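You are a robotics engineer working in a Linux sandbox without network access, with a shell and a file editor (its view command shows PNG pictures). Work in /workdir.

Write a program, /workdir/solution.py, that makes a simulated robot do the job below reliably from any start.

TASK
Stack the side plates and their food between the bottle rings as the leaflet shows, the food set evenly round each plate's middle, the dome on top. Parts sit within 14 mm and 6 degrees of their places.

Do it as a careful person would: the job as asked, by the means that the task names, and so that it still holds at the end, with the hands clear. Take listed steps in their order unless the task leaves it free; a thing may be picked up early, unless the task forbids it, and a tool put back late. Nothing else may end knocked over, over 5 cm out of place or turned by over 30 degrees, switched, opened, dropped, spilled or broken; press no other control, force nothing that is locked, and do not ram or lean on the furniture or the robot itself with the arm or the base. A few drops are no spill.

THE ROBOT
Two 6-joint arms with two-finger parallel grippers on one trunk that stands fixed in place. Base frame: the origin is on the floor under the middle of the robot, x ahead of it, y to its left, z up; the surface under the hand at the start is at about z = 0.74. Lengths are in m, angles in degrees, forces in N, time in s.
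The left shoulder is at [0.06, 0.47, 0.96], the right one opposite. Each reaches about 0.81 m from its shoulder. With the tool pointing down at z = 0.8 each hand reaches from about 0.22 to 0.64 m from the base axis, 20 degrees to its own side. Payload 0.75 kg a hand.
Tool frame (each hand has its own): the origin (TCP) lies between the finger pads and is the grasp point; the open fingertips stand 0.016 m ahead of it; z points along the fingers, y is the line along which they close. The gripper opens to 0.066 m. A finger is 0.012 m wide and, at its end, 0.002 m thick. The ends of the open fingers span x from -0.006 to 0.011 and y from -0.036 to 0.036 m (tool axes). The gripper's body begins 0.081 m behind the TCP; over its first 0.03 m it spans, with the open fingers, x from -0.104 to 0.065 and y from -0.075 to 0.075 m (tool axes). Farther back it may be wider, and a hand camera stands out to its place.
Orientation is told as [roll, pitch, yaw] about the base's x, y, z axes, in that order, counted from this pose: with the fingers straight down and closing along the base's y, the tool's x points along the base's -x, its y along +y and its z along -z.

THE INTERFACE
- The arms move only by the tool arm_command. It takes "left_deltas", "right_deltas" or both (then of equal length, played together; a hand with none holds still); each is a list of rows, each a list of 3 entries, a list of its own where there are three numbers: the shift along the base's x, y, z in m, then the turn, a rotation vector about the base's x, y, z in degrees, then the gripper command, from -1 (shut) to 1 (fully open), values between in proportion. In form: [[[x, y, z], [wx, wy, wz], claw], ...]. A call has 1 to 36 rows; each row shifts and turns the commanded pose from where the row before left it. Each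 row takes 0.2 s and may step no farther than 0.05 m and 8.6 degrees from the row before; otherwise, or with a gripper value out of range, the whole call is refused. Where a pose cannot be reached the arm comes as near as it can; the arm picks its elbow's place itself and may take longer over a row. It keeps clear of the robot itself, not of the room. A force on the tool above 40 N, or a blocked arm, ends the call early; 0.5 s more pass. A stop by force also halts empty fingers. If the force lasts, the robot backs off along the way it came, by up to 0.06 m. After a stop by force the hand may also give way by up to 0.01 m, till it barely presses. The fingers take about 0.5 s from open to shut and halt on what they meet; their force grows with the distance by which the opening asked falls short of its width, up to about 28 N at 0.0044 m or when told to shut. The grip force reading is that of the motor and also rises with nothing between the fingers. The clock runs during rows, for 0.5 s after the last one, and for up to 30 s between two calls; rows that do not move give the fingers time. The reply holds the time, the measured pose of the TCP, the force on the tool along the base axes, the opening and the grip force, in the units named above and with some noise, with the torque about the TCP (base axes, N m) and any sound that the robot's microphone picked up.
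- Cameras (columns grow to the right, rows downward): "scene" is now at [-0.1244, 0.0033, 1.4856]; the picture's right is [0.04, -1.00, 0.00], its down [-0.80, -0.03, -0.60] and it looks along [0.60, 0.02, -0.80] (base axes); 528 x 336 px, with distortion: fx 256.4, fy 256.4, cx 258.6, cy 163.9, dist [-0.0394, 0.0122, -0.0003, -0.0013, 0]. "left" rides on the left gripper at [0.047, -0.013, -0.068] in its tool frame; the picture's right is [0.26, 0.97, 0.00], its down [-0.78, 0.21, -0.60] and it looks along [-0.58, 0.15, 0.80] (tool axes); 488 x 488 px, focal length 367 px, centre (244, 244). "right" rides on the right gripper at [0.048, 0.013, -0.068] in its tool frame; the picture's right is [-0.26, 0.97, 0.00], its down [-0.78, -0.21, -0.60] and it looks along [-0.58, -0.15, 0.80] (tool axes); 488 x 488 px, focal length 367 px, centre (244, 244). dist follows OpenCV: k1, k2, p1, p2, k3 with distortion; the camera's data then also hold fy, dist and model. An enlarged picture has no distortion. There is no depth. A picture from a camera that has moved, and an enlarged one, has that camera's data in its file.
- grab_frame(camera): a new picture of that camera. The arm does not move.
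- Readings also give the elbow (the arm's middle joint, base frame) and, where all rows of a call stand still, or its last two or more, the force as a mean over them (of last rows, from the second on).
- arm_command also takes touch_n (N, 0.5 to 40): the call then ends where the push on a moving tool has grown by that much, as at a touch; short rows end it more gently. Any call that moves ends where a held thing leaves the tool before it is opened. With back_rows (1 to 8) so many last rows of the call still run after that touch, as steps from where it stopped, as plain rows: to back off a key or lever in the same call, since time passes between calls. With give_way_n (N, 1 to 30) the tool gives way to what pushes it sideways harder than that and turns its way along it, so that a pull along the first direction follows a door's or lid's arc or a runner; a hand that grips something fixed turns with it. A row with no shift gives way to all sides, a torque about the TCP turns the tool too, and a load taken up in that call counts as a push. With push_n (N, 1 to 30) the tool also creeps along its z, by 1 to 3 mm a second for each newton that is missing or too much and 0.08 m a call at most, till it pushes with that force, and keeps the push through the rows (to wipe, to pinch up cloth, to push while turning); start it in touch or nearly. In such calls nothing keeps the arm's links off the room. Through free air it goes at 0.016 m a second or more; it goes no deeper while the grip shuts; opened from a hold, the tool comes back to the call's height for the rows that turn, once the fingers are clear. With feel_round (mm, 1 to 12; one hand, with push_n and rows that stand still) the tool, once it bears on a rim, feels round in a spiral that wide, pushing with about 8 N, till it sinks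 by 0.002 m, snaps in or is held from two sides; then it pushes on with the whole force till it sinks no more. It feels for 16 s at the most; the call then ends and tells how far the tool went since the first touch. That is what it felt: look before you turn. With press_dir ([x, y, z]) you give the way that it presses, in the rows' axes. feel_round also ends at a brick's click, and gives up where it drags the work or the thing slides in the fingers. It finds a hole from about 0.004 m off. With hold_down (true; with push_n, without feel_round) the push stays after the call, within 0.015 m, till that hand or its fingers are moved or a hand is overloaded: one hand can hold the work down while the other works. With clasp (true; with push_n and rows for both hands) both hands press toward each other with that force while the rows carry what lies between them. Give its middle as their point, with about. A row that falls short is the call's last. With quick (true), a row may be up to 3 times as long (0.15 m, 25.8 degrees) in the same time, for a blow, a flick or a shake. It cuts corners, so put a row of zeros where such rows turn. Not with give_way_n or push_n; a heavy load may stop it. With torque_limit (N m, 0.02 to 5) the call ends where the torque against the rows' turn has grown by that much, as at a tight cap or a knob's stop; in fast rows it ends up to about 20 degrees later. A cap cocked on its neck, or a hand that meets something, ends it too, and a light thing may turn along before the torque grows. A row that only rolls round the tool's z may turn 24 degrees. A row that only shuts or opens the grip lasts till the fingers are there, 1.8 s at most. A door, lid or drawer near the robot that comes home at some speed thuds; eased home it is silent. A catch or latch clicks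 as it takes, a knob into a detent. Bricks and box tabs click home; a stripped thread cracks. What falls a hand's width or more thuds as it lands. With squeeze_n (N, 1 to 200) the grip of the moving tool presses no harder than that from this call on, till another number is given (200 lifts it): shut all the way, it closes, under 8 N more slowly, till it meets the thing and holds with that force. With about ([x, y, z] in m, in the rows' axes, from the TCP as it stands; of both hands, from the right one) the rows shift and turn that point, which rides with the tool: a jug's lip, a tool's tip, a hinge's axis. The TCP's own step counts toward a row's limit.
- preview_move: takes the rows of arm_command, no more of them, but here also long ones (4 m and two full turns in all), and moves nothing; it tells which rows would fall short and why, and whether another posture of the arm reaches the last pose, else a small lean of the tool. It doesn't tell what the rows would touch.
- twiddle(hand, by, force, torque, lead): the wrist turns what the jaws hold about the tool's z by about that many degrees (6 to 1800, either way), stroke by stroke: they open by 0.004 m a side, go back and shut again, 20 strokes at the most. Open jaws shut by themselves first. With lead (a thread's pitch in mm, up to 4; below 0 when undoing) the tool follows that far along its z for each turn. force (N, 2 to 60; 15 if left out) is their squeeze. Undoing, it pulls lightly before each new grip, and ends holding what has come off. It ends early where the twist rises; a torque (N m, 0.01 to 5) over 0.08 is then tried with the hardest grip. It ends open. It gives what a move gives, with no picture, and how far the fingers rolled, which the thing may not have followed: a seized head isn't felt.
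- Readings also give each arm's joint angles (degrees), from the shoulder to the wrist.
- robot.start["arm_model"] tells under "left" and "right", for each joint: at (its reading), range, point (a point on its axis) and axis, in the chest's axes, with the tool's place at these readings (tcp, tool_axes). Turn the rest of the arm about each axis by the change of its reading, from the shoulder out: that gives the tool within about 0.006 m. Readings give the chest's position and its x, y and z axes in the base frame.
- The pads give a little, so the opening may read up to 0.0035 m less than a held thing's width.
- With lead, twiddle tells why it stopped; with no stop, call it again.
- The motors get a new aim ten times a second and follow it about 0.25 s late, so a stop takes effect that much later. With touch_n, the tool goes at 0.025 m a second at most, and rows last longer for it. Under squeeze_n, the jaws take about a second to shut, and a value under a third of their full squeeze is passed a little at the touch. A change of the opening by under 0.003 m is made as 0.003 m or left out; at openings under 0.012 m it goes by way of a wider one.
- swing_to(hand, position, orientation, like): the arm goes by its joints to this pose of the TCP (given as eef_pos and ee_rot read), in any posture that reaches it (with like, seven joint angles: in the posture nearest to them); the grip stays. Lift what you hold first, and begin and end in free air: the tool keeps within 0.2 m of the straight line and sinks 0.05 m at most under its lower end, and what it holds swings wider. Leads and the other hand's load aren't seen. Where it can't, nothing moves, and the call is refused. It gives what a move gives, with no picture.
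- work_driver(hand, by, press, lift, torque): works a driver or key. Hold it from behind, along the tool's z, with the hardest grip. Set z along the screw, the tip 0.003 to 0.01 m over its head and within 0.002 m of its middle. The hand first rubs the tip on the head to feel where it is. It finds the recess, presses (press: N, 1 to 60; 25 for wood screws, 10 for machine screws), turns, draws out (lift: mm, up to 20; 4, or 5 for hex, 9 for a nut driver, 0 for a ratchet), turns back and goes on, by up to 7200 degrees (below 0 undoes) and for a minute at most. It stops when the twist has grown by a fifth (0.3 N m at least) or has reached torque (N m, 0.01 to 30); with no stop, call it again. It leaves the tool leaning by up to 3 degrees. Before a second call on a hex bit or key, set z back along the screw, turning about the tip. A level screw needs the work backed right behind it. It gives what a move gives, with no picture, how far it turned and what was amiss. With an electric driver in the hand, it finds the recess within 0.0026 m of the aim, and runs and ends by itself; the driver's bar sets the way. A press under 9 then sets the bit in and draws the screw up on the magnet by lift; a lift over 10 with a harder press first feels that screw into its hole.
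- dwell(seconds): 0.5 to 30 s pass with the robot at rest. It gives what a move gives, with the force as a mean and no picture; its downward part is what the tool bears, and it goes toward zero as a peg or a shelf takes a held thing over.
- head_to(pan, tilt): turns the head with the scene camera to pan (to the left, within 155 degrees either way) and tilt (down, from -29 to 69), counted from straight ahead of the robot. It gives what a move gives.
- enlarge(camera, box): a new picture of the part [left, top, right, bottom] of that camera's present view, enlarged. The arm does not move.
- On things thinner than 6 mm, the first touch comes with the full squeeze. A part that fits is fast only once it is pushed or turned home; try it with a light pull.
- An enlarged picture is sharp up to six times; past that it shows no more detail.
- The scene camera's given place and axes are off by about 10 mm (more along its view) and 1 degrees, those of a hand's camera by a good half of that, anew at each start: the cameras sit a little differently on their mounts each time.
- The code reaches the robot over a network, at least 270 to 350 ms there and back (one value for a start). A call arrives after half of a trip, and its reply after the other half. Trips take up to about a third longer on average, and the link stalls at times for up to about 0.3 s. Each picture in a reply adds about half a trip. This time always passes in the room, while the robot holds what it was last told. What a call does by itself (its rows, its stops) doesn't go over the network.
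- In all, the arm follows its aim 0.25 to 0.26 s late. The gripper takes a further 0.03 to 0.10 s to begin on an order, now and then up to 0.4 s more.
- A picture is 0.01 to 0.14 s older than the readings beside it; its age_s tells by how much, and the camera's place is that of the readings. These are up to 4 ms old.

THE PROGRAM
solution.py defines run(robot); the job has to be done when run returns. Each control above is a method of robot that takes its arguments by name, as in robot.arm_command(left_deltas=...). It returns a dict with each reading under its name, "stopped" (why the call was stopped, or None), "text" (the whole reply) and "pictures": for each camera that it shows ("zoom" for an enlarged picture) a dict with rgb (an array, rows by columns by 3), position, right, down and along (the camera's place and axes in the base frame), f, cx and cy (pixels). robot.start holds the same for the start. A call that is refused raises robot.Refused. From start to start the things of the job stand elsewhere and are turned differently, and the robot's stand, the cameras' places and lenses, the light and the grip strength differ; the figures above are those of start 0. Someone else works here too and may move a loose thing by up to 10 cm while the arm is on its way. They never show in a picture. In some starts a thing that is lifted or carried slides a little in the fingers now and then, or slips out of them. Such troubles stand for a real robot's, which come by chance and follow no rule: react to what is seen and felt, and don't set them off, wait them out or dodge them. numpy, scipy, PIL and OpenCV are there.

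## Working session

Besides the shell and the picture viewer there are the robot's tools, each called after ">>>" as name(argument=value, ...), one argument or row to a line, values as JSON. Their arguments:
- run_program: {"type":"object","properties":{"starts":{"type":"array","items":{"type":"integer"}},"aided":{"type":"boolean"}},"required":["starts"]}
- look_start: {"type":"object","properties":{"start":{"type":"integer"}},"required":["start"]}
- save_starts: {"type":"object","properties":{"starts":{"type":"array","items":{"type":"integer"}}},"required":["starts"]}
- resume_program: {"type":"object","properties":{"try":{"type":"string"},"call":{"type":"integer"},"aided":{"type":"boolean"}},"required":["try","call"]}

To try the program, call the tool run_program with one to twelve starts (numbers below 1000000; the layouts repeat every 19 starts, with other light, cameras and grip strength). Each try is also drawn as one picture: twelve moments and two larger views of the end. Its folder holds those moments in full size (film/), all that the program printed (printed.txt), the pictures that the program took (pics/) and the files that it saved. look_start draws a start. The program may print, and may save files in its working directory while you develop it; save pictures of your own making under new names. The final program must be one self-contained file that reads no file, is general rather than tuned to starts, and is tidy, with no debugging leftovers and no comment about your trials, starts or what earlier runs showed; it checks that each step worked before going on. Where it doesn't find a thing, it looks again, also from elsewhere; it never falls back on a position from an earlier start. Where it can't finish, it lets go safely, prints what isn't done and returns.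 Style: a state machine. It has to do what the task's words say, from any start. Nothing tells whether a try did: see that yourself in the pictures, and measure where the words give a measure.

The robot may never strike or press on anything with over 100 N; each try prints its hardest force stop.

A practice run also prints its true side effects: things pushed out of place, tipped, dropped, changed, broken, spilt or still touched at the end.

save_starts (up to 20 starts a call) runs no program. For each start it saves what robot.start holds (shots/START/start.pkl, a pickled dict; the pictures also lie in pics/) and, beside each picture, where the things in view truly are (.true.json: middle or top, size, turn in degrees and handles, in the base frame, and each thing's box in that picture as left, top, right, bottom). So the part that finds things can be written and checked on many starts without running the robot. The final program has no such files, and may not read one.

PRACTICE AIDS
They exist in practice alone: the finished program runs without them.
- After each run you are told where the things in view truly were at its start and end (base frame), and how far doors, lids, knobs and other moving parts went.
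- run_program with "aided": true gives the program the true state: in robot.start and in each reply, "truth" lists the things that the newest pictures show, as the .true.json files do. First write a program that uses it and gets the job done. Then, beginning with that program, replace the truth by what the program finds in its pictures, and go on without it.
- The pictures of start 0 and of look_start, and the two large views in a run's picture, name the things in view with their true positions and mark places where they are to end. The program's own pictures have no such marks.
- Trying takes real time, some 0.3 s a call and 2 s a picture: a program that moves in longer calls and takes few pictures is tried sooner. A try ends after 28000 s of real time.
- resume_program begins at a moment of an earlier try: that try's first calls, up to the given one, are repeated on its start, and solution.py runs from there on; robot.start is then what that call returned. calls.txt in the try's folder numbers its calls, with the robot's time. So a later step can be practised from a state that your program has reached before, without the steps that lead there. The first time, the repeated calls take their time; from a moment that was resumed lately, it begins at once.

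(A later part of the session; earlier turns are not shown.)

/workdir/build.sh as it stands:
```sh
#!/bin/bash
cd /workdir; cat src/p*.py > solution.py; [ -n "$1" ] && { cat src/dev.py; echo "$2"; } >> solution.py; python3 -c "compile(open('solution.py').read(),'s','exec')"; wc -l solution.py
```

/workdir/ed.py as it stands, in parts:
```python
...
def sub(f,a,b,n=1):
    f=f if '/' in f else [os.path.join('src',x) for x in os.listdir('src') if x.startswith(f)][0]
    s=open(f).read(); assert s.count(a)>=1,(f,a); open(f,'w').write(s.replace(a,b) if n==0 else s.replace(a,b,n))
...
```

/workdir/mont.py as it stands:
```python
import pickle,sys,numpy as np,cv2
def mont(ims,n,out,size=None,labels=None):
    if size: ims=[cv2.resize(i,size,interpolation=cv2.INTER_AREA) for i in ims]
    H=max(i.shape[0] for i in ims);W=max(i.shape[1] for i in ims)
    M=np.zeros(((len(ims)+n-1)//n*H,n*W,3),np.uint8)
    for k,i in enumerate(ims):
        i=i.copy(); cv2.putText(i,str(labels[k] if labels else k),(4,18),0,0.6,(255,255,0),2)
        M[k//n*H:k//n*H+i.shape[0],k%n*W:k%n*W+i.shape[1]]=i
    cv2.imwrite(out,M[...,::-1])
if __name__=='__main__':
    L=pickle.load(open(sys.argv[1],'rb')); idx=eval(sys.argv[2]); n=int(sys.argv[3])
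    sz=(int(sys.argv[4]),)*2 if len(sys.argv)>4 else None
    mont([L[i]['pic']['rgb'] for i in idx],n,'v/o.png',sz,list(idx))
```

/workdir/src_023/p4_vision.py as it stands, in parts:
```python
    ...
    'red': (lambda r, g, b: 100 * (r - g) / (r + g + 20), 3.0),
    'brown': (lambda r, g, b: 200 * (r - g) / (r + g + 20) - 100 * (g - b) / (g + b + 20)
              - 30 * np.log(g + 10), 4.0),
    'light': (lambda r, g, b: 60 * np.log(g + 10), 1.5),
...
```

```bash
cd /workdir; python3 - <<'E'
from ed import *
sub('p4',"200 * (r - g) / (r + g + 20) - 100 * (g - b) / (g + b + 20)\n","200 * (r - g) / (r + g + 20) - 100 * abs(g - b) / (g + b + 20)\n")
E
grep -n "'brown': " -A1 src/p4_vision.py; ./build.sh; awk 'length>100' solution.py | wc -l; grep -nE "open\(|pickle|truth|start ?[0-9]|TODO|debug" solution.py | head; cp -r src src_026; sed -n 1,40p solution.py
```

```text
13:    'brown': (lambda r, g, b: 200 * (r - g) / (r + g + 20) - 100 * abs(g - b) / (g + b + 20)
14-              - 30 * np.log(g + 10), 4.0),
2478 solution.py
0
"""Builds the leaflet's plate stack: plates, food, bottle rings and the dome.

Things are found by fitting their outlines to the pictures. The same fit calibrates the
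cameras and the soft arms. A state machine then moves one part at a time, looking before
each grasp and each release, and checking afterwards where the part has come to rest.
Lengths are in metres, angles in radians, and a pose is a 4 x 4 matrix in the base frame.
"""
import copy
import enum
import itertools
from dataclasses import dataclass, field, replace

import cv2
import numpy as np
from scipy.spatial.transform import Rotation

cv2.setNumThreads(1)

MM = 1e-3
DEG = np.pi / 180
TABLE_Z = 0.74
X, Y, Z = np.eye(3)
DOWN = np.diag([-1.0, 1.0, -1.0])


# ---------------------------------------------------------------- geometry

def rotation(vector):
    return cv2.Rodrigues(np.asarray(vector, float))[0]


def pose(position=(0, 0, 0), axes=np.eye(3)):
    matrix = np.eye(4)
    matrix[:3, :3] = axes
    matrix[:3, 3] = position
    return matrix


def turn(vector):
    return pose(axes=rotation(vector))
```

>>> run_program(
  starts=[210,211,212,213,214,215,216,217,218,219,220,221],
)

```text
start 210: the program ran to its end; ended at 1134 s after 639 calls; force stops 0; side effects: none; picture: runs/026_start210/film.png
truly, at the start (base frame, m): navy side plate middle [0.608, -0.136, 0.75], turned -98.0 degrees; pale blue side plate middle [0.603, 0.184, 0.75], turned 95.0 degrees; patterned side plate middle [0.593, -0.416, 0.75], turned -97.0 degrees; bottle ring middle [0.392, 0.276, 0.77], turned -88.0 degrees; bottle ring middle [0.383, 0.106, 0.77], turned 93.0 degrees; bottle dome middle [0.388, -0.404, 0.792], turned -79.0 degrees; apple piece middle [0.419, -0.042, 0.764], turned -102.0 degrees; apple piece middle [0.363, -0.036, 0.764], turned -102.0 degrees; apple piece middle [0.411, -0.126, 0.764], turned -97.0 degrees; brownie middle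 [0.303, -0.105, 0.758], turned -105.0 degrees; brownie middle [0.402, -0.216, 0.763], turned -91.0 degrees; mini pepper middle [0.344, -0.184, 0.761], turned -3.0 degrees; mini pepper middle [0.339, -0.232, 0.761], turned 0.0 degrees; snack board middle [0.38, -0.128, 0.745], turned -96.0 degrees
truly, at the end (base frame, m): navy side plate middle [0.445, -0.594, 0.75], turned 131.0 degrees; pale blue side plate middle [0.447, -0.595, 0.816], turned -47.0 degrees; patterned side plate middle [0.443, -0.592, 0.882], turned -137.0 degrees; bottle ring middle [0.446, -0.593, 0.842], turned 89.0 degrees; bottle ring middle [0.445, -0.593, 0.776], turned 0.0 degrees; bottle dome middle [0.445, -0.594, 0.93], turned -90.0 degrees; apple piece middle [0.419, -0.609, 0.76], turned -59.0 degrees; apple piece middle [0.445, -0.564, 0.76], turned -180.0 degrees; brownie middle [0.423, -0.594, 0.825], turned -90.0 degrees; mini pepper middle [0.423, -0.593, 0.889], turned 90.0 degrees; mini pepper middle [0.466, -0.593, 0.889], turned -90.0 degrees
The stack is complete.

start 211: the program ran to its end; ended at 1191 s after 654 calls; force stops 0; side effects: none; picture: runs/026_start211/film.png
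truly, at the start (base frame, m): navy side plate middle [0.579, -0.071, 0.75], turned -4.0 degrees; pale blue side plate middle [0.585, 0.209, 0.75], turned -84.0 degrees; patterned side plate middle [0.572, -0.363, 0.75], turned -94.0 degrees; bottle ring middle [0.379, 0.326, 0.77], turned -117.0 degrees; bottle ring middle [0.384, 0.12, 0.77], turned -98.0 degrees; bottle dome middle [0.383, -0.383, 0.792], turned -94.0 degrees; apple piece middle [0.412, -0.015, 0.764], turned -95.0 degrees; apple piece middle [0.356, -0.015, 0.764], turned -95.0 degrees; apple piece middle [0.414, -0.1, 0.764], turned -90.0 degrees; brownie middle [0.353, -0.1, 0.763], turned -90.0 degrees; brownie middle [0.374, -0.229, 0.763], turned 173.0 degrees; mini pepper middle [0.309, -0.212, 0.754], turned -90.0 degrees; mini pepper middle [0.295, -0.057, 0.751], turned -91.0 degrees; snack board middle [0.383, -0.105, 0.745], turned -90.0 degrees
truly, at the end (base frame, m): navy side plate middle [0.477, -0.559, 0.75], turned -126.0 degrees; pale blue side plate middle [0.479, -0.562, 0.816], turned 142.0 degrees; patterned side plate middle [0.475, -0.557, 0.882], turned -133.0 degrees; bottle ring middle [0.479, -0.559, 0.842], turned -90.0 degrees; bottle ring middle [0.478, -0.559, 0.776], turned 90.0 degrees; bottle dome middle [0.478, -0.557, 0.93], turned -90.0 degrees; apple piece middle [0.447, -0.573, 0.76], turned -59.0 degrees; apple piece middle [0.479, -0.529, 0.76], turned -179.0 degrees; brownie middle [0.454, -0.56, 0.825], turned -90.0 degrees; mini pepper middle [0.452, -0.559, 0.889], turned 90.0 degrees; mini pepper middle [0.501, -0.558, 0.889], turned -85.0 degrees
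The stack is complete.

start 212: the program ran to its end; ended at 1140 s after 627 calls; force stops 0; side effects: none; picture: runs/026_start212/film.png
truly, at the start (base frame, m): navy side plate middle [0.578, -0.093, 0.75], turned -94.0 degrees; pale blue side plate middle [0.579, 0.137, 0.75], turned -88.0 degrees; patterned side plate middle [0.597, -0.341, 0.75], turned -117.0 degrees; bottle ring middle [0.422, 0.318, 0.77], turned -90.0 degrees; bottle ring middle [0.386, 0.111, 0.77], turned -90.0 degrees; bottle dome middle [0.378, -0.422, 0.792], turned -96.0 degrees; apple piece middle [0.412, -0.065, 0.764], turned -95.0 degrees; apple piece middle [0.356, -0.065, 0.764], turned -95.0 degrees; apple piece middle [0.414, -0.15, 0.764], turned -90.0 degrees; brownie middle [0.353, -0.15, 0.763], turned -90.0 degrees; brownie middle [0.429, -0.264, 0.763], turned -71.0 degrees; mini pepper middle [0.297, -0.166, 0.751], turned 91.0 degrees; mini pepper middle [0.331, -0.276, 0.761], turned -73.0 degrees; snack board middle [0.383, -0.155, 0.745], turned -90.0 degrees
truly, at the end (base frame, m): navy side plate middle [0.535, -0.587, 0.75], turned 172.0 degrees; pale blue side plate middle [0.536, -0.588, 0.816], turned -163.0 degrees; patterned side plate middle [0.533, -0.587, 0.882], turned -149.0 degrees; bottle ring middle [0.537, -0.588, 0.842], turned -89.0 degrees; bottle ring middle [0.537, -0.588, 0.776], turned 180.0 degrees; bottle dome middle [0.535, -0.588, 0.93], turned -180.0 degrees; apple piece middle [0.507, -0.603, 0.76], turned -60.0 degrees; apple piece middle [0.535, -0.557, 0.76], turned -180.0 degrees; brownie middle [0.513, -0.589, 0.825], turned -90.0 degrees; mini pepper middle [0.517, -0.589, 0.889], turned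 90.0 degrees; mini pepper middle [0.558, -0.591, 0.889], turned -90.0 degrees
grip (bottle ring): something is in the way of the right hand
The stack is complete.

start 213: the program ran to its end; ended at 1344 s after 724 calls; force stops 0; side effects: none; picture: runs/026_start213/film.png
truly, at the start (base frame, m): navy side plate middle [0.591, 0.033, 0.75], turned -71.0 degrees; pale blue side plate middle [0.592, 0.299, 0.75], turned -77.0 degrees; patterned side plate middle [0.589, -0.245, 0.75], turned 77.0 degrees; bottle ring middle [0.385, 0.44, 0.77], turned -87.0 degrees; bottle ring middle [0.378, 0.214, 0.77], turned -89.0 degrees; bottle dome middle [0.379, -0.262, 0.792], turned -85.0 degrees; apple piece middle [0.412, 0.085, 0.764], turned -95.0 degrees; apple piece middle [0.356, 0.085, 0.764], turned -95.0 degrees; apple piece middle [0.414, 0.0, 0.764], turned -90.0 degrees; brownie middle [0.307, 0.007, 0.759], turned 91.0 degrees; brownie middle [0.415, -0.09, 0.763], turned -85.0 degrees; mini pepper middle [0.354, -0.065, 0.761], turned 4.0 degrees; mini pepper middle [0.354, -0.113, 0.761], turned 6.0 degrees; snack board middle [0.383, -0.005, 0.745], turned -90.0 degrees
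truly, at the end (base frame, m): navy side plate middle [0.474, -0.449, 0.75], turned 139.0 degrees; pale blue side plate middle [0.476, -0.45, 0.816], turned -148.0 degrees; patterned side plate middle [0.471, -0.445, 0.882], turned 46.0 degrees; bottle ring middle [0.476, -0.448, 0.776], turned -180.0 degrees; bottle ring middle [0.474, -0.447, 0.842], turned -90.0 degrees; bottle dome middle [0.473, -0.447, 0.93], turned -90.0 degrees; apple piece middle [0.448, -0.466, 0.76], turned -60.0 degrees; apple piece middle [0.473, -0.419, 0.76], turned 180.0 degrees; brownie middle [0.452, -0.449, 0.825], turned 90.0 degrees; mini pepper middle [0.452, -0.449, 0.889], turned 90.0 degrees; mini pepper middle [0.495, -0.447, 0.889], turned -90.0 degrees
set_down (bottle ring): something is in the way of the left hand
The stack is complete.

start 214: the program ran to its end; ended at 1329 s after 717 calls; force stops 0; side effects: none; picture: runs/026_start214/film.png
truly, at the start (base frame, m): navy side plate middle [0.533, 0.007, 0.75], turned -85.0 degrees; pale blue side plate middle [0.555, 0.315, 0.75], turned -84.0 degrees; patterned side plate middle [0.581, -0.26, 0.75], turned -86.0 degrees; bottle ring middle [0.342, 0.386, 0.77], turned -93.0 degrees; bottle ring middle [0.328, 0.217, 0.77], turned -92.0 degrees; bottle dome middle [0.357, -0.217, 0.792], turned -97.0 degrees; apple piece middle [0.351, 0.095, 0.764], turned -96.0 degrees; apple piece middle [0.295, 0.095, 0.764], turned -96.0 degrees; apple piece middle [0.353, 0.01, 0.764], turned -91.0 degrees; brownie middle [0.291, 0.01, 0.763], turned -91.0 degrees; brownie middle [0.366, -0.078, 0.763], turned -64.0 degrees; mini pepper middle [0.292, -0.055, 0.761], turned 3.0 degrees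; mini pepper middle [0.292, -0.103, 0.761], turned 6.0 degrees; snack board middle [0.321, 0.005, 0.745], turned -90.0 degrees
truly, at the end (base frame, m): navy side plate middle [0.446, -0.453, 0.75], turned 145.0 degrees; pale blue side plate middle [0.447, -0.454, 0.816], turned -175.0 degrees; patterned side plate middle [0.446, -0.455, 0.882], turned -117.0 degrees; bottle ring middle [0.447, -0.453, 0.842], turned -1.0 degrees; bottle ring middle [0.445, -0.452, 0.776], turned -90.0 degrees; bottle dome middle [0.446, -0.455, 0.93], turned 180.0 degrees; apple piece middle [0.418, -0.469, 0.76], turned -61.0 degrees; apple piece middle [0.444, -0.424, 0.76], turned 179.0 degrees; brownie middle [0.423, -0.454, 0.825], turned -91.0 degrees; mini pepper middle [0.427, -0.453, 0.889], turned 90.0 degrees; mini pepper middle [0.467, -0.456, 0.889], turned -90.0 degrees
The stack is complete.

start 215: the program ran to its end; ended at 1215 s after 625 calls; force stops 0; side effects: none; picture: runs/026_start215/film.png
truly, at the start (base frame, m): navy side plate middle [0.589, -0.14, 0.75], turned 158.0 degrees; pale blue side plate middle [0.596, 0.132, 0.75], turned -85.0 degrees; patterned side plate middle [0.614, -0.435, 0.75], turned -20.0 degrees; bottle ring middle [0.394, 0.25, 0.77], turned -83.0 degrees; bottle ring middle [0.387, 0.076, 0.77], turned -83.0 degrees; bottle dome middle [0.389, -0.394, 0.792], turned -74.0 degrees; apple piece middle [0.394, -0.053, 0.764], turned -92.0 degrees; apple piece middle [0.338, -0.057, 0.764], turned -92.0 degrees; apple piece middle [0.402, -0.138, 0.764], turned -87.0 degrees; brownie middle [0.34, -0.142, 0.763], turned -87.0 degrees; brownie middle [0.418, -0.265, 0.763], turned -106.0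 degrees; mini pepper middle [0.346, -0.207, 0.761], turned 7.0 degrees; mini pepper middle [0.349, -0.255, 0.761], turned 10.0 degrees; snack board middle [0.37, -0.145, 0.745], turned -86.0 degrees
truly, at the end (base frame, m): navy side plate middle [0.446, -0.578, 0.75], turned 29.0 degrees; pale blue side plate middle [0.448, -0.58, 0.816], turned 147.0 degrees; patterned side plate middle [0.443, -0.578, 0.882], turned -63.0 degrees; bottle ring middle [0.45, -0.581, 0.842], turned -90.0 degrees; bottle ring middle [0.446, -0.576, 0.776], turned 180.0 degrees; bottle dome middle [0.446, -0.579, 0.93], turned -89.0 degrees; apple piece middle [0.42, -0.593, 0.76], turned -60.0 degrees; apple piece middle [0.445, -0.547, 0.76], turned 179.0 degrees; brownie middle [0.422, -0.579, 0.825], turned -90.0 degrees; mini pepper middle [0.424, -0.579, 0.889], turned 90.0 degrees; mini pepper middle [0.466, -0.579, 0.889], turned -90.0 degrees
The stack is complete.

start 216: the program ran to its end; ended at 1151 s after 623 calls; force stops 0; side effects: none; picture: runs/026_start216/film.png
truly, at the start (base frame, m): navy side plate middle [0.604, -0.098, 0.75], turned -92.0 degrees; pale blue side plate middle [0.588, 0.146, 0.75], turned -107.0 degrees; patterned side plate middle [0.686, -0.362, 0.75], turned -98.0 degrees; bottle ring middle [0.37, 0.277, 0.77], turned -93.0 degrees; bottle ring middle [0.385, 0.104, 0.77], turned -94.0 degrees; bottle dome middle [0.422, -0.398, 0.792], turned -97.0 degrees; apple piece middle [0.43, -0.047, 0.764], turned -98.0 degrees; apple piece middle [0.374, -0.045, 0.764], turned -98.0 degrees; apple piece middle [0.428, -0.132, 0.764], turned -93.0 degrees; brownie middle [0.324, -0.108, 0.76], turned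 175.0 degrees; brownie middle [0.437, -0.247, 0.763], turned 160.0 degrees; mini pepper middle [0.365, -0.194, 0.761], turned 1.0 degrees; mini pepper middle [0.342, -0.251, 0.761], turned 161.0 degrees; snack board middle [0.397, -0.136, 0.745], turned -92.0 degrees
truly, at the end (base frame, m): navy side plate middle [0.522, -0.591, 0.75], turned 148.0 degrees; pale blue side plate middle [0.522, -0.592, 0.816], turned 151.0 degrees; patterned side plate middle [0.519, -0.592, 0.882], turned -140.0 degrees; bottle ring middle [0.522, -0.593, 0.842], turned 89.0 degrees; bottle ring middle [0.521, -0.592, 0.776], turned 179.0 degrees; bottle dome middle [0.521, -0.591, 0.93], turned -91.0 degrees; apple piece middle [0.497, -0.607, 0.76], turned -60.0 degrees; apple piece middle [0.524, -0.559, 0.76], turned 180.0 degrees; brownie middle [0.499, -0.591, 0.825], turned 89.0 degrees; mini pepper middle [0.543, -0.591, 0.889], turned -90.0 degrees; mini pepper middle [0.502, -0.591, 0.889], turned 89.0 degrees
The stack is complete.

start 217: the program ran to its end; ended at 1182 s after 624 calls; force stops 0; side effects: none; picture: runs/026_start217/film.png
truly, at the start (base frame, m): navy side plate middle [0.591, -0.129, 0.75], turned -94.0 degrees; pale blue side plate middle [0.585, 0.11, 0.75], turned -72.0 degrees; patterned side plate middle [0.605, -0.494, 0.75], turned -15.0 degrees; bottle ring middle [0.495, 0.329, 0.77], turned -75.0 degrees; bottle ring middle [0.368, 0.099, 0.77], turned -91.0 degrees; bottle dome middle [0.39, -0.438, 0.792], turned -86.0 degrees; apple piece middle [0.412, -0.065, 0.764], turned -95.0 degrees; apple piece middle [0.356, -0.065, 0.764], turned -95.0 degrees; apple piece middle [0.477, -0.323,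 0.754], turned -87.0 degrees; brownie middle [0.404, -0.145, 0.763], turned -176.0 degrees; brownie middle [0.584, -0.275, 0.753], turned -71.0 degrees; mini pepper middle [0.354, -0.215, 0.761], turned 4.0 degrees; mini pepper middle [0.339, -0.272, 0.761], turned -34.0 degrees; snack board middle [0.383, -0.155, 0.745], turned -90.0 degrees
truly, at the end (base frame, m): navy side plate middle [0.432, -0.617, 0.75], turned 132.0 degrees; pale blue side plate middle [0.431, -0.616, 0.816], turned 165.0 degrees; patterned side plate middle [0.429, -0.612, 0.882], turned -56.0 degrees; bottle ring middle [0.43, -0.616, 0.842], turned -89.0 degrees; bottle ring middle [0.431, -0.617, 0.776], turned 90.0 degrees; bottle dome middle [0.432, -0.617, 0.93], turned -90.0 degrees; apple piece middle [0.405, -0.633, 0.76], turned -60.0 degrees; apple piece middle [0.43, -0.587, 0.76], turned -180.0 degrees; brownie middle [0.409, -0.617, 0.825], turned -90.0 degrees; mini pepper middle [0.452, -0.616, 0.889], turned -91.0 degrees; mini pepper middle [0.411, -0.615, 0.889], turned 91.0 degrees
The stack is complete.

start 218: the program ran to its end; ended at 1325 s after 728 calls; force stops 0; side effects: none; picture: runs/026_start218/film.png
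truly, at the start (base frame, m): navy side plate middle [0.577, 0.021, 0.75], turned -86.0 degrees; pale blue side plate middle [0.573, 0.313, 0.75], turned -91.0 degrees; patterned side plate middle [0.615, -0.252, 0.75], turned -143.0 degrees; bottle ring middle [0.376, 0.407, 0.77], turned -81.0 degrees; bottle ring middle [0.382, 0.233, 0.77], turned -103.0 degrees; bottle dome middle [0.387, -0.268, 0.792], turned -78.0 degrees; apple piece middle [0.424, 0.088, 0.764], turned -100.0 degrees; apple piece middle [0.368, 0.092, 0.764], turned -100.0 degrees; apple piece middle [0.419, 0.003, 0.764], turned -95.0 degrees; brownie middle [0.338, 0.013, 0.763], turned -27.0 degrees; brownie middle [0.443, -0.143, 0.76], turned -77.0 degrees; mini pepper middle [0.354, -0.057, 0.761], turned -1.0 degrees; mini pepper middle [0.351, -0.105, 0.761], turned 2.0 degrees; snack board middle [0.388, 0.001, 0.745], turned -94.0 degrees
truly, at the end (base frame, m): navy side plate middle [0.488, -0.45, 0.75], turned 122.0 degrees; pale blue side plate middle [0.487, -0.45, 0.816], turned -146.0 degrees; patterned side plate middle [0.488, -0.451, 0.882], turned -174.0 degrees; bottle ring middle [0.488, -0.448, 0.776], turned -90.0 degrees; bottle ring middle [0.488, -0.448, 0.842], turned -90.0 degrees; bottle dome middle [0.489, -0.451, 0.93], turned -90.0 degrees; apple piece middle [0.461, -0.466, 0.76], turned -60.0 degrees; apple piece middle [0.484, -0.419, 0.76], turned -180.0 degrees; brownie middle [0.463, -0.449, 0.825], turned -90.0 degrees; mini pepper middle [0.469, -0.451, 0.889], turned 90.0 degrees; mini pepper middle [0.51, -0.451, 0.889], turned -90.0 degrees
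set_down (pale blue plate): something is in the way of the left hand
The stack is complete.

start 219: the program ran to its end; ended at 1483 s after 800 calls; force stops 0; side effects: none; picture: runs/026_start219/film.png
truly, at the start (base frame, m): navy side plate middle [0.588, 0.015, 0.75], turned -104.0 degrees; pale blue side plate middle [0.594, 0.271, 0.75], turned -86.0 degrees; patterned side plate middle [0.6, -0.277, 0.75], turned -76.0 degrees; bottle ring middle [0.393, 0.391, 0.77], turned -85.0 degrees; bottle ring middle [0.379, 0.223, 0.77], turned -95.0 degrees; bottle dome middle [0.388, -0.256, 0.792], turned -81.0 degrees; apple piece middle [0.412, 0.085, 0.764], turned -95.0 degrees; apple piece middle [0.356, 0.085, 0.764], turned -95.0 degrees; apple piece middle [0.414, 0.0, 0.764], turned -90.0 degrees; brownie middle [0.306, 0.007, 0.759], turned -68.0 degrees; brownie middle [0.431, -0.15, 0.758], turned 5.0 degrees; mini pepper middle [0.354, -0.065, 0.761], turned 4.0 degrees; mini pepper middle [0.354, -0.113, 0.761], turned 6.0 degrees; snack board middle [0.383, -0.005, 0.745], turned -90.0 degrees
truly, at the end (base frame, m): navy side plate middle [0.449, -0.457, 0.75], turned 90.0 degrees; pale blue side plate middle [0.451, -0.455, 0.816], turned -142.0 degrees; patterned side plate middle [0.45, -0.458, 0.882], turned -107.0 degrees; bottle ring middle [0.448, -0.457, 0.776], turned -179.0 degrees; bottle ring middle [0.451, -0.456, 0.842], turned -179.0 degrees; bottle dome middle [0.45, -0.457, 0.93], turned -90.0 degrees; apple piece middle [0.424, -0.475, 0.76], turned -61.0 degrees; apple piece middle [0.446, -0.426, 0.76], turned -179.0 degrees; brownie middle [0.426, -0.456, 0.825], turned -90.0 degrees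; mini pepper middle [0.43, -0.458, 0.889], turned 91.0 degrees; mini pepper middle [0.472, -0.458, 0.889], turned -89.0 degrees
approach (brownie): the brownie is not where it was seen
set_down (bottle ring): something is in the way of the left hand
The stack is complete.

start 220: the program ran to its end; ended at 1163 s after 604 calls; force stops 0; side effects: none; picture: runs/026_start220/film.png
truly, at the start (base frame, m): navy side plate middle [0.551, -0.148, 0.75], turned -92.0 degrees; pale blue side plate middle [0.532, 0.102, 0.75], turned -78.0 degrees; patterned side plate middle [0.581, -0.468, 0.75], turned -84.0 degrees; bottle ring middle [0.326, 0.228, 0.77], turned -88.0 degrees; bottle ring middle [0.322, 0.011, 0.77], turned -95.0 degrees; bottle dome middle [0.337, -0.56, 0.792], turned -48.0 degrees; apple piece middle [0.363, -0.116, 0.764], turned -96.0 degrees; apple piece middle [0.307, -0.116, 0.764], turned -96.0 degrees; apple piece middle [0.365, -0.201, 0.764], turned -90.0 degrees; brownie middle [0.288, -0.194, 0.763], turned 56.0 degrees; brownie middle [0.365, -0.291, 0.763], turned -85.0 degrees; mini pepper middle [0.568, -0.304, 0.751], turned 11.0 degrees; mini pepper middle [0.294, -0.277, 0.761], turned 87.0 degrees; snack board middle [0.333, -0.205, 0.745], turned -90.0 degrees
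truly, at the end (base frame, m): navy side plate middle [0.507, -0.675, 0.75], turned -172.0 degrees; pale blue side plate middle [0.509, -0.673, 0.816], turned 166.0 degrees; patterned side plate middle [0.506, -0.674, 0.882], turned -109.0 degrees; bottle ring middle [0.508, -0.671, 0.842], turned -90.0 degrees; bottle ring middle [0.506, -0.673, 0.776], turned 179.0 degrees; bottle dome middle [0.508, -0.675, 0.93], turned -92.0 degrees; apple piece middle [0.481, -0.69, 0.76], turned -60.0 degrees; apple piece middle [0.507, -0.643, 0.76], turned -180.0 degrees; brownie middle [0.484, -0.673, 0.825], turned 90.0 degrees; mini pepper middle [0.53, -0.675, 0.889], turned -90.0 degrees; mini pepper middle [0.488, -0.676, 0.889], turned 89.0 degrees; snack board middle [0.332, -0.205, 0.745], turned -90.0 degrees
The stack is complete.

start 221: the program ran to its end; ended at 1341 s after 727 calls; force stops 0; side effects: none; picture: runs/026_start221/film.png
truly, at the start (base frame, m): navy side plate middle [0.591, -0.136, 0.75], turned -102.0 degrees; pale blue side plate middle [0.603, 0.124, 0.75], turned -96.0 degrees; patterned side plate middle [0.649, -0.379, 0.75], turned -84.0 degrees; bottle ring middle [0.391, 0.297, 0.77], turned -107.0 degrees; bottle ring middle [0.388, 0.104, 0.77], turned -68.0 degrees; bottle dome middle [0.394, -0.489, 0.792], turned 173.0 degrees; apple piece middle [0.42, -0.049, 0.764], turned -94.0 degrees; apple piece middle [0.364, -0.051, 0.764], turned -94.0 degrees; apple piece middle [0.424, -0.134, 0.764], turned -89.0 degrees; brownie middle [0.324, -0.148, 0.761], turned 29.0 degrees; brownie middle [0.434, -0.255, 0.763], turned 78.0 degrees; mini pepper middle [0.366, -0.201, 0.761], turned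 5.0 degrees; mini pepper middle [0.341, -0.266, 0.761], turned 55.0 degrees; snack board middle [0.393, -0.14, 0.745], turned -88.0 degrees
truly, at the end (base frame, m): navy side plate middle [0.569, -0.584, 0.75], turned 179.0 degrees; pale blue side plate middle [0.57, -0.587, 0.816], turned -168.0 degrees; patterned side plate middle [0.568, -0.584, 0.882], turned -118.0 degrees; bottle ring middle [0.573, -0.587, 0.842], turned -90.0 degrees; bottle ring middle [0.566, -0.585, 0.776], turned -180.0 degrees; bottle dome middle [0.57, -0.584, 0.93], turned -90.0 degrees; apple piece middle [0.546, -0.598, 0.76], turned -58.0 degrees; apple piece middle [0.57, -0.553, 0.76], turned -180.0 degrees; brownie middle [0.548, -0.585, 0.825], turned -90.0 degrees; mini pepper middle [0.591, -0.586, 0.889], turned -90.0 degrees; mini pepper middle [0.549, -0.584, 0.889], turned 91.0 degrees
lift (pale blue plate): the pale blue plate hangs loosely in the fingers
carry (pale blue plate): stopped in row 19 (right hand): the held thing left the tool; the commanded pose is now the measured one
The stack is complete.
```

```bash
cd /workdir; cat vf.py; cat > a2.txt <<'E'
026_start210 navy side plate middle [0.445, -0.594, 0.75], turned 131.0 degrees; pale blue side plate middle [0.447, -0.595, 0.816], turned -47.0 degrees; patterned side plate middle [0.443, -0.592, 0.882], turned -137.0 degrees; bottle ring middle [0.446, -0.593, 0.842], turned 89.0 degrees; bottle ring middle [0.445, -0.593, 0.776], turned 0.0 degrees; bottle dome middle [0.445, -0.594, 0.93], turned -90.0 degrees; apple piece middle [0.419, -0.609, 0.76], turned -59.0 degrees; apple piece middle [0.445, -0.564, 0.76], turned -180.0 degrees; brownie middle [0.423, -0.594, 0.825], turned -90.0 degrees; mini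 pepper middle [0.423, -0.593, 0.889], turned 90.0 degrees; mini pepper middle [0.466, -0.593, 0.889], turned -90.0 degrees
026_start211 navy side plate middle [0.477, -0.559, 0.75], turned -126.0 degrees; pale blue side plate middle [0.479, -0.562, 0.816], turned 142.0 degrees; patterned side plate middle [0.475, -0.557, 0.882], turned -133.0 degrees; bottle ring middle [0.479, -0.559, 0.842], turned -90.0 degrees; bottle ring middle [0.478, -0.559, 0.776], turned 90.0 degrees; bottle dome middle [0.478, -0.557, 0.93], turned -90.0 degrees; apple piece middle [0.447, -0.573, 0.76], turned -59.0 degrees; apple piece middle [0.479, -0.529, 0.76], turned -179.0 degrees; brownie middle [0.454, -0.56, 0.825], turned -90.0 degrees; mini pepper middle [0.452, -0.559, 0.889], turned 90.0 degrees; mini pepper middle [0.501, -0.558, 0.889], turned -85.0 degrees
026_start212 navy side plate middle [0.535, -0.587, 0.75], turned 172.0 degrees; pale blue side plate middle [0.536, -0.588, 0.816], turned -163.0 degrees; patterned side plate middle [0.533, -0.587, 0.882], turned -149.0 degrees; bottle ring middle [0.537, -0.588, 0.842], turned -89.0 degrees; bottle ring middle [0.537, -0.588, 0.776], turned 180.0 degrees; bottle dome middle [0.535, -0.588, 0.93], turned -180.0 degrees; apple piece middle [0.507, -0.603, 0.76], turned -60.0 degrees; apple piece middle [0.535, -0.557, 0.76], turned -180.0 degrees; brownie middle [0.513, -0.589, 0.825], turned -90.0 degrees; mini pepper middle [0.517, -0.589, 0.889], turned 90.0 degrees; mini pepper middle [0.558, -0.591, 0.889], turned -90.0 degrees
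026_start213 navy side plate middle [0.474, -0.449, 0.75], turned 139.0 degrees; pale blue side plate middle [0.476, -0.45, 0.816], turned -148.0 degrees; patterned side plate middle [0.471, -0.445, 0.882], turned 46.0 degrees; bottle ring middle [0.476, -0.448, 0.776], turned -180.0 degrees; bottle ring middle [0.474, -0.447, 0.842], turned -90.0 degrees; bottle dome middle [0.473, -0.447, 0.93], turned -90.0 degrees; apple piece middle [0.448, -0.466, 0.76], turned -60.0 degrees; apple piece middle [0.473, -0.419, 0.76], turned 180.0 degrees; brownie middle [0.452, -0.449, 0.825], turned 90.0 degrees; mini pepper middle [0.452, -0.449, 0.889], turned 90.0 degrees; mini pepper middle [0.495, -0.447, 0.889], turned -90.0 degrees
026_start214 navy side plate middle [0.446, -0.453, 0.75], turned 145.0 degrees; pale blue side plate middle [0.447, -0.454, 0.816], turned -175.0 degrees; patterned side plate middle [0.446, -0.455, 0.882], turned -117.0 degrees; bottle ring middle [0.447, -0.453, 0.842], turned -1.0 degrees; bottle ring middle [0.445, -0.452, 0.776], turned -90.0 degrees; bottle dome middle [0.446, -0.455, 0.93], turned 180.0 degrees; apple piece middle [0.418, -0.469, 0.76], turned -61.0 degrees; apple piece middle [0.444, -0.424, 0.76], turned 179.0 degrees; brownie middle [0.423, -0.454, 0.825], turned -91.0 degrees; mini pepper middle [0.427, -0.453, 0.889], turned 90.0 degrees; mini pepper middle [0.467, -0.456, 0.889], turned -90.0 degrees
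026_start215 navy side plate middle [0.446, -0.578, 0.75], turned 29.0 degrees; pale blue side plate middle [0.448, -0.58, 0.816], turned 147.0 degrees; patterned side plate middle [0.443, -0.578, 0.882], turned -63.0 degrees; bottle ring middle [0.45, -0.581, 0.842], turned -90.0 degrees; bottle ring middle [0.446, -0.576, 0.776], turned 180.0 degrees; bottle dome middle [0.446, -0.579, 0.93], turned -89.0 degrees; apple piece middle [0.42, -0.593, 0.76], turned -60.0 degrees; apple piece middle [0.445, -0.547, 0.76], turned 179.0 degrees; brownie middle [0.422, -0.579, 0.825], turned -90.0 degrees; mini pepper middle [0.424, -0.579, 0.889], turned 90.0 degrees; mini pepper middle [0.466, -0.579, 0.889], turned -90.0 degrees
026_start216 navy side plate middle [0.522, -0.591, 0.75], turned 148.0 degrees; pale blue side plate middle [0.522, -0.592, 0.816], turned 151.0 degrees; patterned side plate middle [0.519, -0.592, 0.882], turned -140.0 degrees; bottle ring middle [0.522, -0.593, 0.842], turned 89.0 degrees; bottle ring middle [0.521, -0.592, 0.776], turned 179.0 degrees; bottle dome middle [0.521, -0.591, 0.93], turned -91.0 degrees; apple piece middle [0.497, -0.607, 0.76], turned -60.0 degrees; apple piece middle [0.524, -0.559, 0.76], turned 180.0 degrees; brownie middle [0.499, -0.591, 0.825], turned 89.0 degrees; mini pepper middle [0.543, -0.591, 0.889], turned -90.0 degrees; mini pepper middle [0.502, -0.591, 0.889], turned 89.0 degrees
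026_start217 navy side plate middle [0.432, -0.617, 0.75], turned 132.0 degrees; pale blue side plate middle [0.431, -0.616, 0.816], turned 165.0 degrees; patterned side plate middle [0.429, -0.612, 0.882], turned -56.0 degrees; bottle ring middle [0.43, -0.616, 0.842], turned -89.0 degrees; bottle ring middle [0.431, -0.617, 0.776], turned 90.0 degrees; bottle dome middle [0.432, -0.617, 0.93], turned -90.0 degrees; apple piece middle [0.405, -0.633, 0.76], turned -60.0 degrees; apple piece middle [0.43, -0.587, 0.76], turned -180.0 degrees; brownie middle [0.409, -0.617, 0.825], turned -90.0 degrees; mini pepper middle [0.452, -0.616, 0.889], turned -91.0 degrees; mini pepper middle [0.411, -0.615, 0.889], turned 91.0 degrees
026_start218 navy side plate middle [0.488, -0.45, 0.75], turned 122.0 degrees; pale blue side plate middle [0.487, -0.45, 0.816], turned -146.0 degrees; patterned side plate middle [0.488, -0.451, 0.882], turned -174.0 degrees; bottle ring middle [0.488, -0.448, 0.776], turned -90.0 degrees; bottle ring middle [0.488, -0.448, 0.842], turned -90.0 degrees; bottle dome middle [0.489, -0.451, 0.93], turned -90.0 degrees; apple piece middle [0.461, -0.466, 0.76], turned -60.0 degrees; apple piece middle [0.484, -0.419, 0.76], turned -180.0 degrees; brownie middle [0.463, -0.449, 0.825], turned -90.0 degrees; mini pepper middle [0.469, -0.451, 0.889], turned 90.0 degrees; mini pepper middle [0.51, -0.451, 0.889], turned -90.0 degrees
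026_start219 navy side plate middle [0.449, -0.457, 0.75], turned 90.0 degrees; pale blue side plate middle [0.451, -0.455, 0.816], turned -142.0 degrees; patterned side plate middle [0.45, -0.458, 0.882], turned -107.0 degrees; bottle ring middle [0.448, -0.457, 0.776], turned -179.0 degrees; bottle ring middle [0.451, -0.456, 0.842], turned -179.0 degrees; bottle dome middle [0.45, -0.457, 0.93], turned -90.0 degrees; apple piece middle [0.424, -0.475, 0.76], turned -61.0 degrees; apple piece middle [0.446, -0.426, 0.76], turned -179.0 degrees; brownie middle [0.426, -0.456, 0.825], turned -90.0 degrees; mini pepper middle [0.43, -0.458, 0.889], turned 91.0 degrees; mini pepper middle [0.472, -0.458, 0.889], turned -89.0 degrees
026_start220 navy side plate middle [0.507, -0.675, 0.75], turned -172.0 degrees; pale blue side plate middle [0.509, -0.673, 0.816], turned 166.0 degrees; patterned side plate middle [0.506, -0.674, 0.882], turned -109.0 degrees; bottle ring middle [0.508, -0.671, 0.842], turned -90.0 degrees; bottle ring middle [0.506, -0.673, 0.776], turned 179.0 degrees; bottle dome middle [0.508, -0.675, 0.93], turned -92.0 degrees; apple piece middle [0.481, -0.69, 0.76], turned -60.0 degrees; apple piece middle [0.507, -0.643, 0.76], turned -180.0 degrees; brownie middle [0.484, -0.673, 0.825], turned 90.0 degrees; mini pepper middle [0.53, -0.675, 0.889], turned -90.0 degrees; mini pepper middle [0.488, -0.676, 0.889], turned 89.0 degrees
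026_start221 navy side plate middle [0.569, -0.584, 0.75], turned 179.0 degrees; pale blue side plate middle [0.57, -0.587, 0.816], turned -168.0 degrees; patterned side plate middle [0.568, -0.584, 0.882], turned -118.0 degrees; bottle ring middle [0.573, -0.587, 0.842], turned -90.0 degrees; bottle ring middle [0.566, -0.585, 0.776], turned -180.0 degrees; bottle dome middle [0.57, -0.584, 0.93], turned -90.0 degrees; apple piece middle [0.546, -0.598, 0.76], turned -58.0 degrees; apple piece middle [0.57, -0.553, 0.76], turned -180.0 degrees; brownie middle [0.548, -0.585, 0.825], turned -90.0 degrees; mini pepper middle [0.591, -0.586, 0.889], turned -90.0 degrees; mini pepper middle [0.549, -0.584, 0.889], turned 91.0 degrees
E
python3 vf.py a2.txt v/vf26.png
```

```text
"""Measure a finished try: truth for what is listed, a picture fit for what is hidden."""
import sys,re,json,glob,os,cv2,numpy as np
from solution import *
from mont import mont
NAMES={'navy':NAVY,'pale blue':BLUE,'patterned':PATTERNED,'ring':RING,'dome':DOME,'apple':APPLE,'brownie':BROWNIE,'pepper':PEPPER}
def parse(line):
    out=[]
    for n,p,y in re.findall(r'([a-z ]+) middle (\[[^\]]*\]), turned (-?[\d.]+)',line):
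        s=next((v for k,v in NAMES.items() if k in n),None)
        if s: out.append(Thing(s,pose(eval(p),rotation(float(y)*DEG*Z))))
    return out
def load(f):
    d=json.load(open(f[:-4]+'.json')); d['rgb']=cv2.imread(f)[...,::-1]; return View(d,Head())
def off(place,t,goal):
    y=wrapped(heading(t.pose)-place.yaw,2*np.pi/t.shape.symmetry)/DEG if t.shape.symmetry else 0
    return np.linalg.norm(t.centre-goal[:3,3])/MM,abs(y)
ims=[];labels=[]
for line in open(sys.argv[1]):
    run,rest=line.split(' ',1); T=parse(rest); navy=next(t for t in T if t.shape is NAVY); mid=navy.centre
    P=leaflet(); res=[]; hidden=[]
    for p in P:
        g=p.goal(mid); c=[t for t in T if t.shape is p.shape and np.linalg.norm(t.centre-g[:3,3])<.02]
        if c: res.append(off(p,c[0],g))
        else: hidden.append(p)
    s='%s listed %d: worst %.1f mm %.0f deg |'%(run,len(res),*np.max(res,0))
    F=sorted(glob.glob('runs/%s/pics/*.png'%run),key=lambda f:int(os.path.basename(f).split('_')[0]))
    head=Head(); big=[t for t in T if t.shape in PLATES]
    def load(f):
        d=json.load(open(f[:-4]+'.json')); d['rgb']=cv2.imread(f)[...,::-1]; return View(d,head)
    v=load(F[-1]); align(v,big,.04); v.cache.clear(); adjust([(v,t) for t in big],{v:np.r_[[.008]*3,[.02]*3]},3*MM); head.offset=v.offset
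    box=json.load(open(F[-1][:-4]+'.json'))
    Zs=[f for f in F if 'zoom' in f and abs((d:=json.load(open(f[:-4]+'.json')))['f']/box['f']-1)<.06 and np.hypot(d['cx']-box['cx'],d['cy']-box['cy'])<.1*box['f']]
    for storey,food,plate in((0,APPLE,NAVY),(1,BROWNIE,BLUE)):
        pl=next(t for t in T if t.shape is plate)
        pcs=[(p,next((t for t in T if t.shape is food and np.linalg.norm(t.centre-p.goal(mid)[:3,3])<.02),Thing(food,p.goal(mid)))) for p in P if p.shape is food]
        best=None
        for f in Zs:
            v=load(f)
            if agreement([v],pl)[0]<.3: continue
            adjust([(v,t) for t in [pl]],{v:np.r_[[.002]*3,[.002]*3]},3*MM)
            fits=[fitted(food,t.pose,[v],LEVEL,4*MM) for p,t in pcs]
            q=min(t.score for t in fits)
            if best is None or q>best[0]: best=(q,f,v,fits)
        q,f,v,fits=best
        s+=' %s q%.2f'%(food.name[:5],q)+''.join(' %s%.0fmm/%.0f'%('H' if p in hidden else '',*off(p,t,p.goal(mid))) for (p,_),t in zip(pcs,fits))+' |'
        im=v.rgb.copy()
        for p,_ in pcs: cv2.circle(im,tuple(int(a) for a in v.project(p.goal(mid)[None,:3,3])[0]),3,(0,255,0),-1)
        c=v.project(pl.centre[None])[0]; r=int(.11*v.zoom_at(pl.centre))
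        ims.append(cv2.getRectSubPix(im,(2*r,2*r),tuple(map(float,c)))); labels.append(run[-3:])
    ims.append(cv2.imread(F[-1])[...,::-1].copy()); labels.append(run[-3:]); h,w=ims[-1].shape[:2]; ims[-1]=ims[-1][:,(w-h)//2:(w+h)//2]
    print(s,flush=True)
mont(ims,6,sys.argv[2],(300,300),labels)
026_start210 listed 11: worst 2.8 mm 1 deg | apple q0.81 H1mm/2 1mm/1 1mm/1 | brown q0.73 H1mm/0 3mm/2 |
026_start211 listed 11: worst 4.2 mm 5 deg | apple q0.86 H4mm/2 3mm/0 4mm/0 | brown q0.75 H3mm/1 3mm/3 |
026_start212 listed 11: worst 4.5 mm 1 deg | apple q0.86 H2mm/1 1mm/1 2mm/0 | brown q0.74 H2mm/2 3mm/3 |
026_start213 listed 11: worst 5.0 mm 0 deg | apple q0.88 H3mm/1 1mm/0 2mm/1 | brown q0.74 H1mm/1 3mm/3 |
026_start214 listed 11: worst 3.0 mm 1 deg | apple q0.87 H3mm/1 2mm/1 2mm/0 | brown q0.75 H3mm/2 3mm/2 |
026_start215 listed 11: worst 5.0 mm 1 deg | apple q0.86 H3mm/0 1mm/2 1mm/0 | brown q0.76 H3mm/0 1mm/1 |
026_start216 listed 11: worst 3.2 mm 1 deg | apple q0.85 H1mm/3 3mm/1 1mm/0 | brown q0.74 H1mm/2 1mm/3 |
026_start217 listed 11: worst 5.8 mm 1 deg | apple q0.85 H3mm/1 2mm/1 2mm/0 | brown q0.75 H2mm/1 1mm/0 |
026_start218 listed 11: worst 4.2 mm 0 deg | apple q0.88 H2mm/2 3mm/1 1mm/0 | brown q0.76 H1mm/2 0mm/2 |
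026_start219 listed 11: worst 3.2 mm 1 deg | apple q0.88 H3mm/0 2mm/1 2mm/2 | brown q0.76 H1mm/1 1mm/3 |
026_start220 listed 11: worst 4.1 mm 2 deg | apple q0.84 H5mm/2 1mm/2 1mm/1 | brown q0.74 H1mm/1 2mm/2 |
026_start221 listed 11: worst 5.0 mm 2 deg | apple q0.86 H5mm/1 2mm/0 3mm/3 | brown q0.74 H2mm/0 3mm/1 |
```

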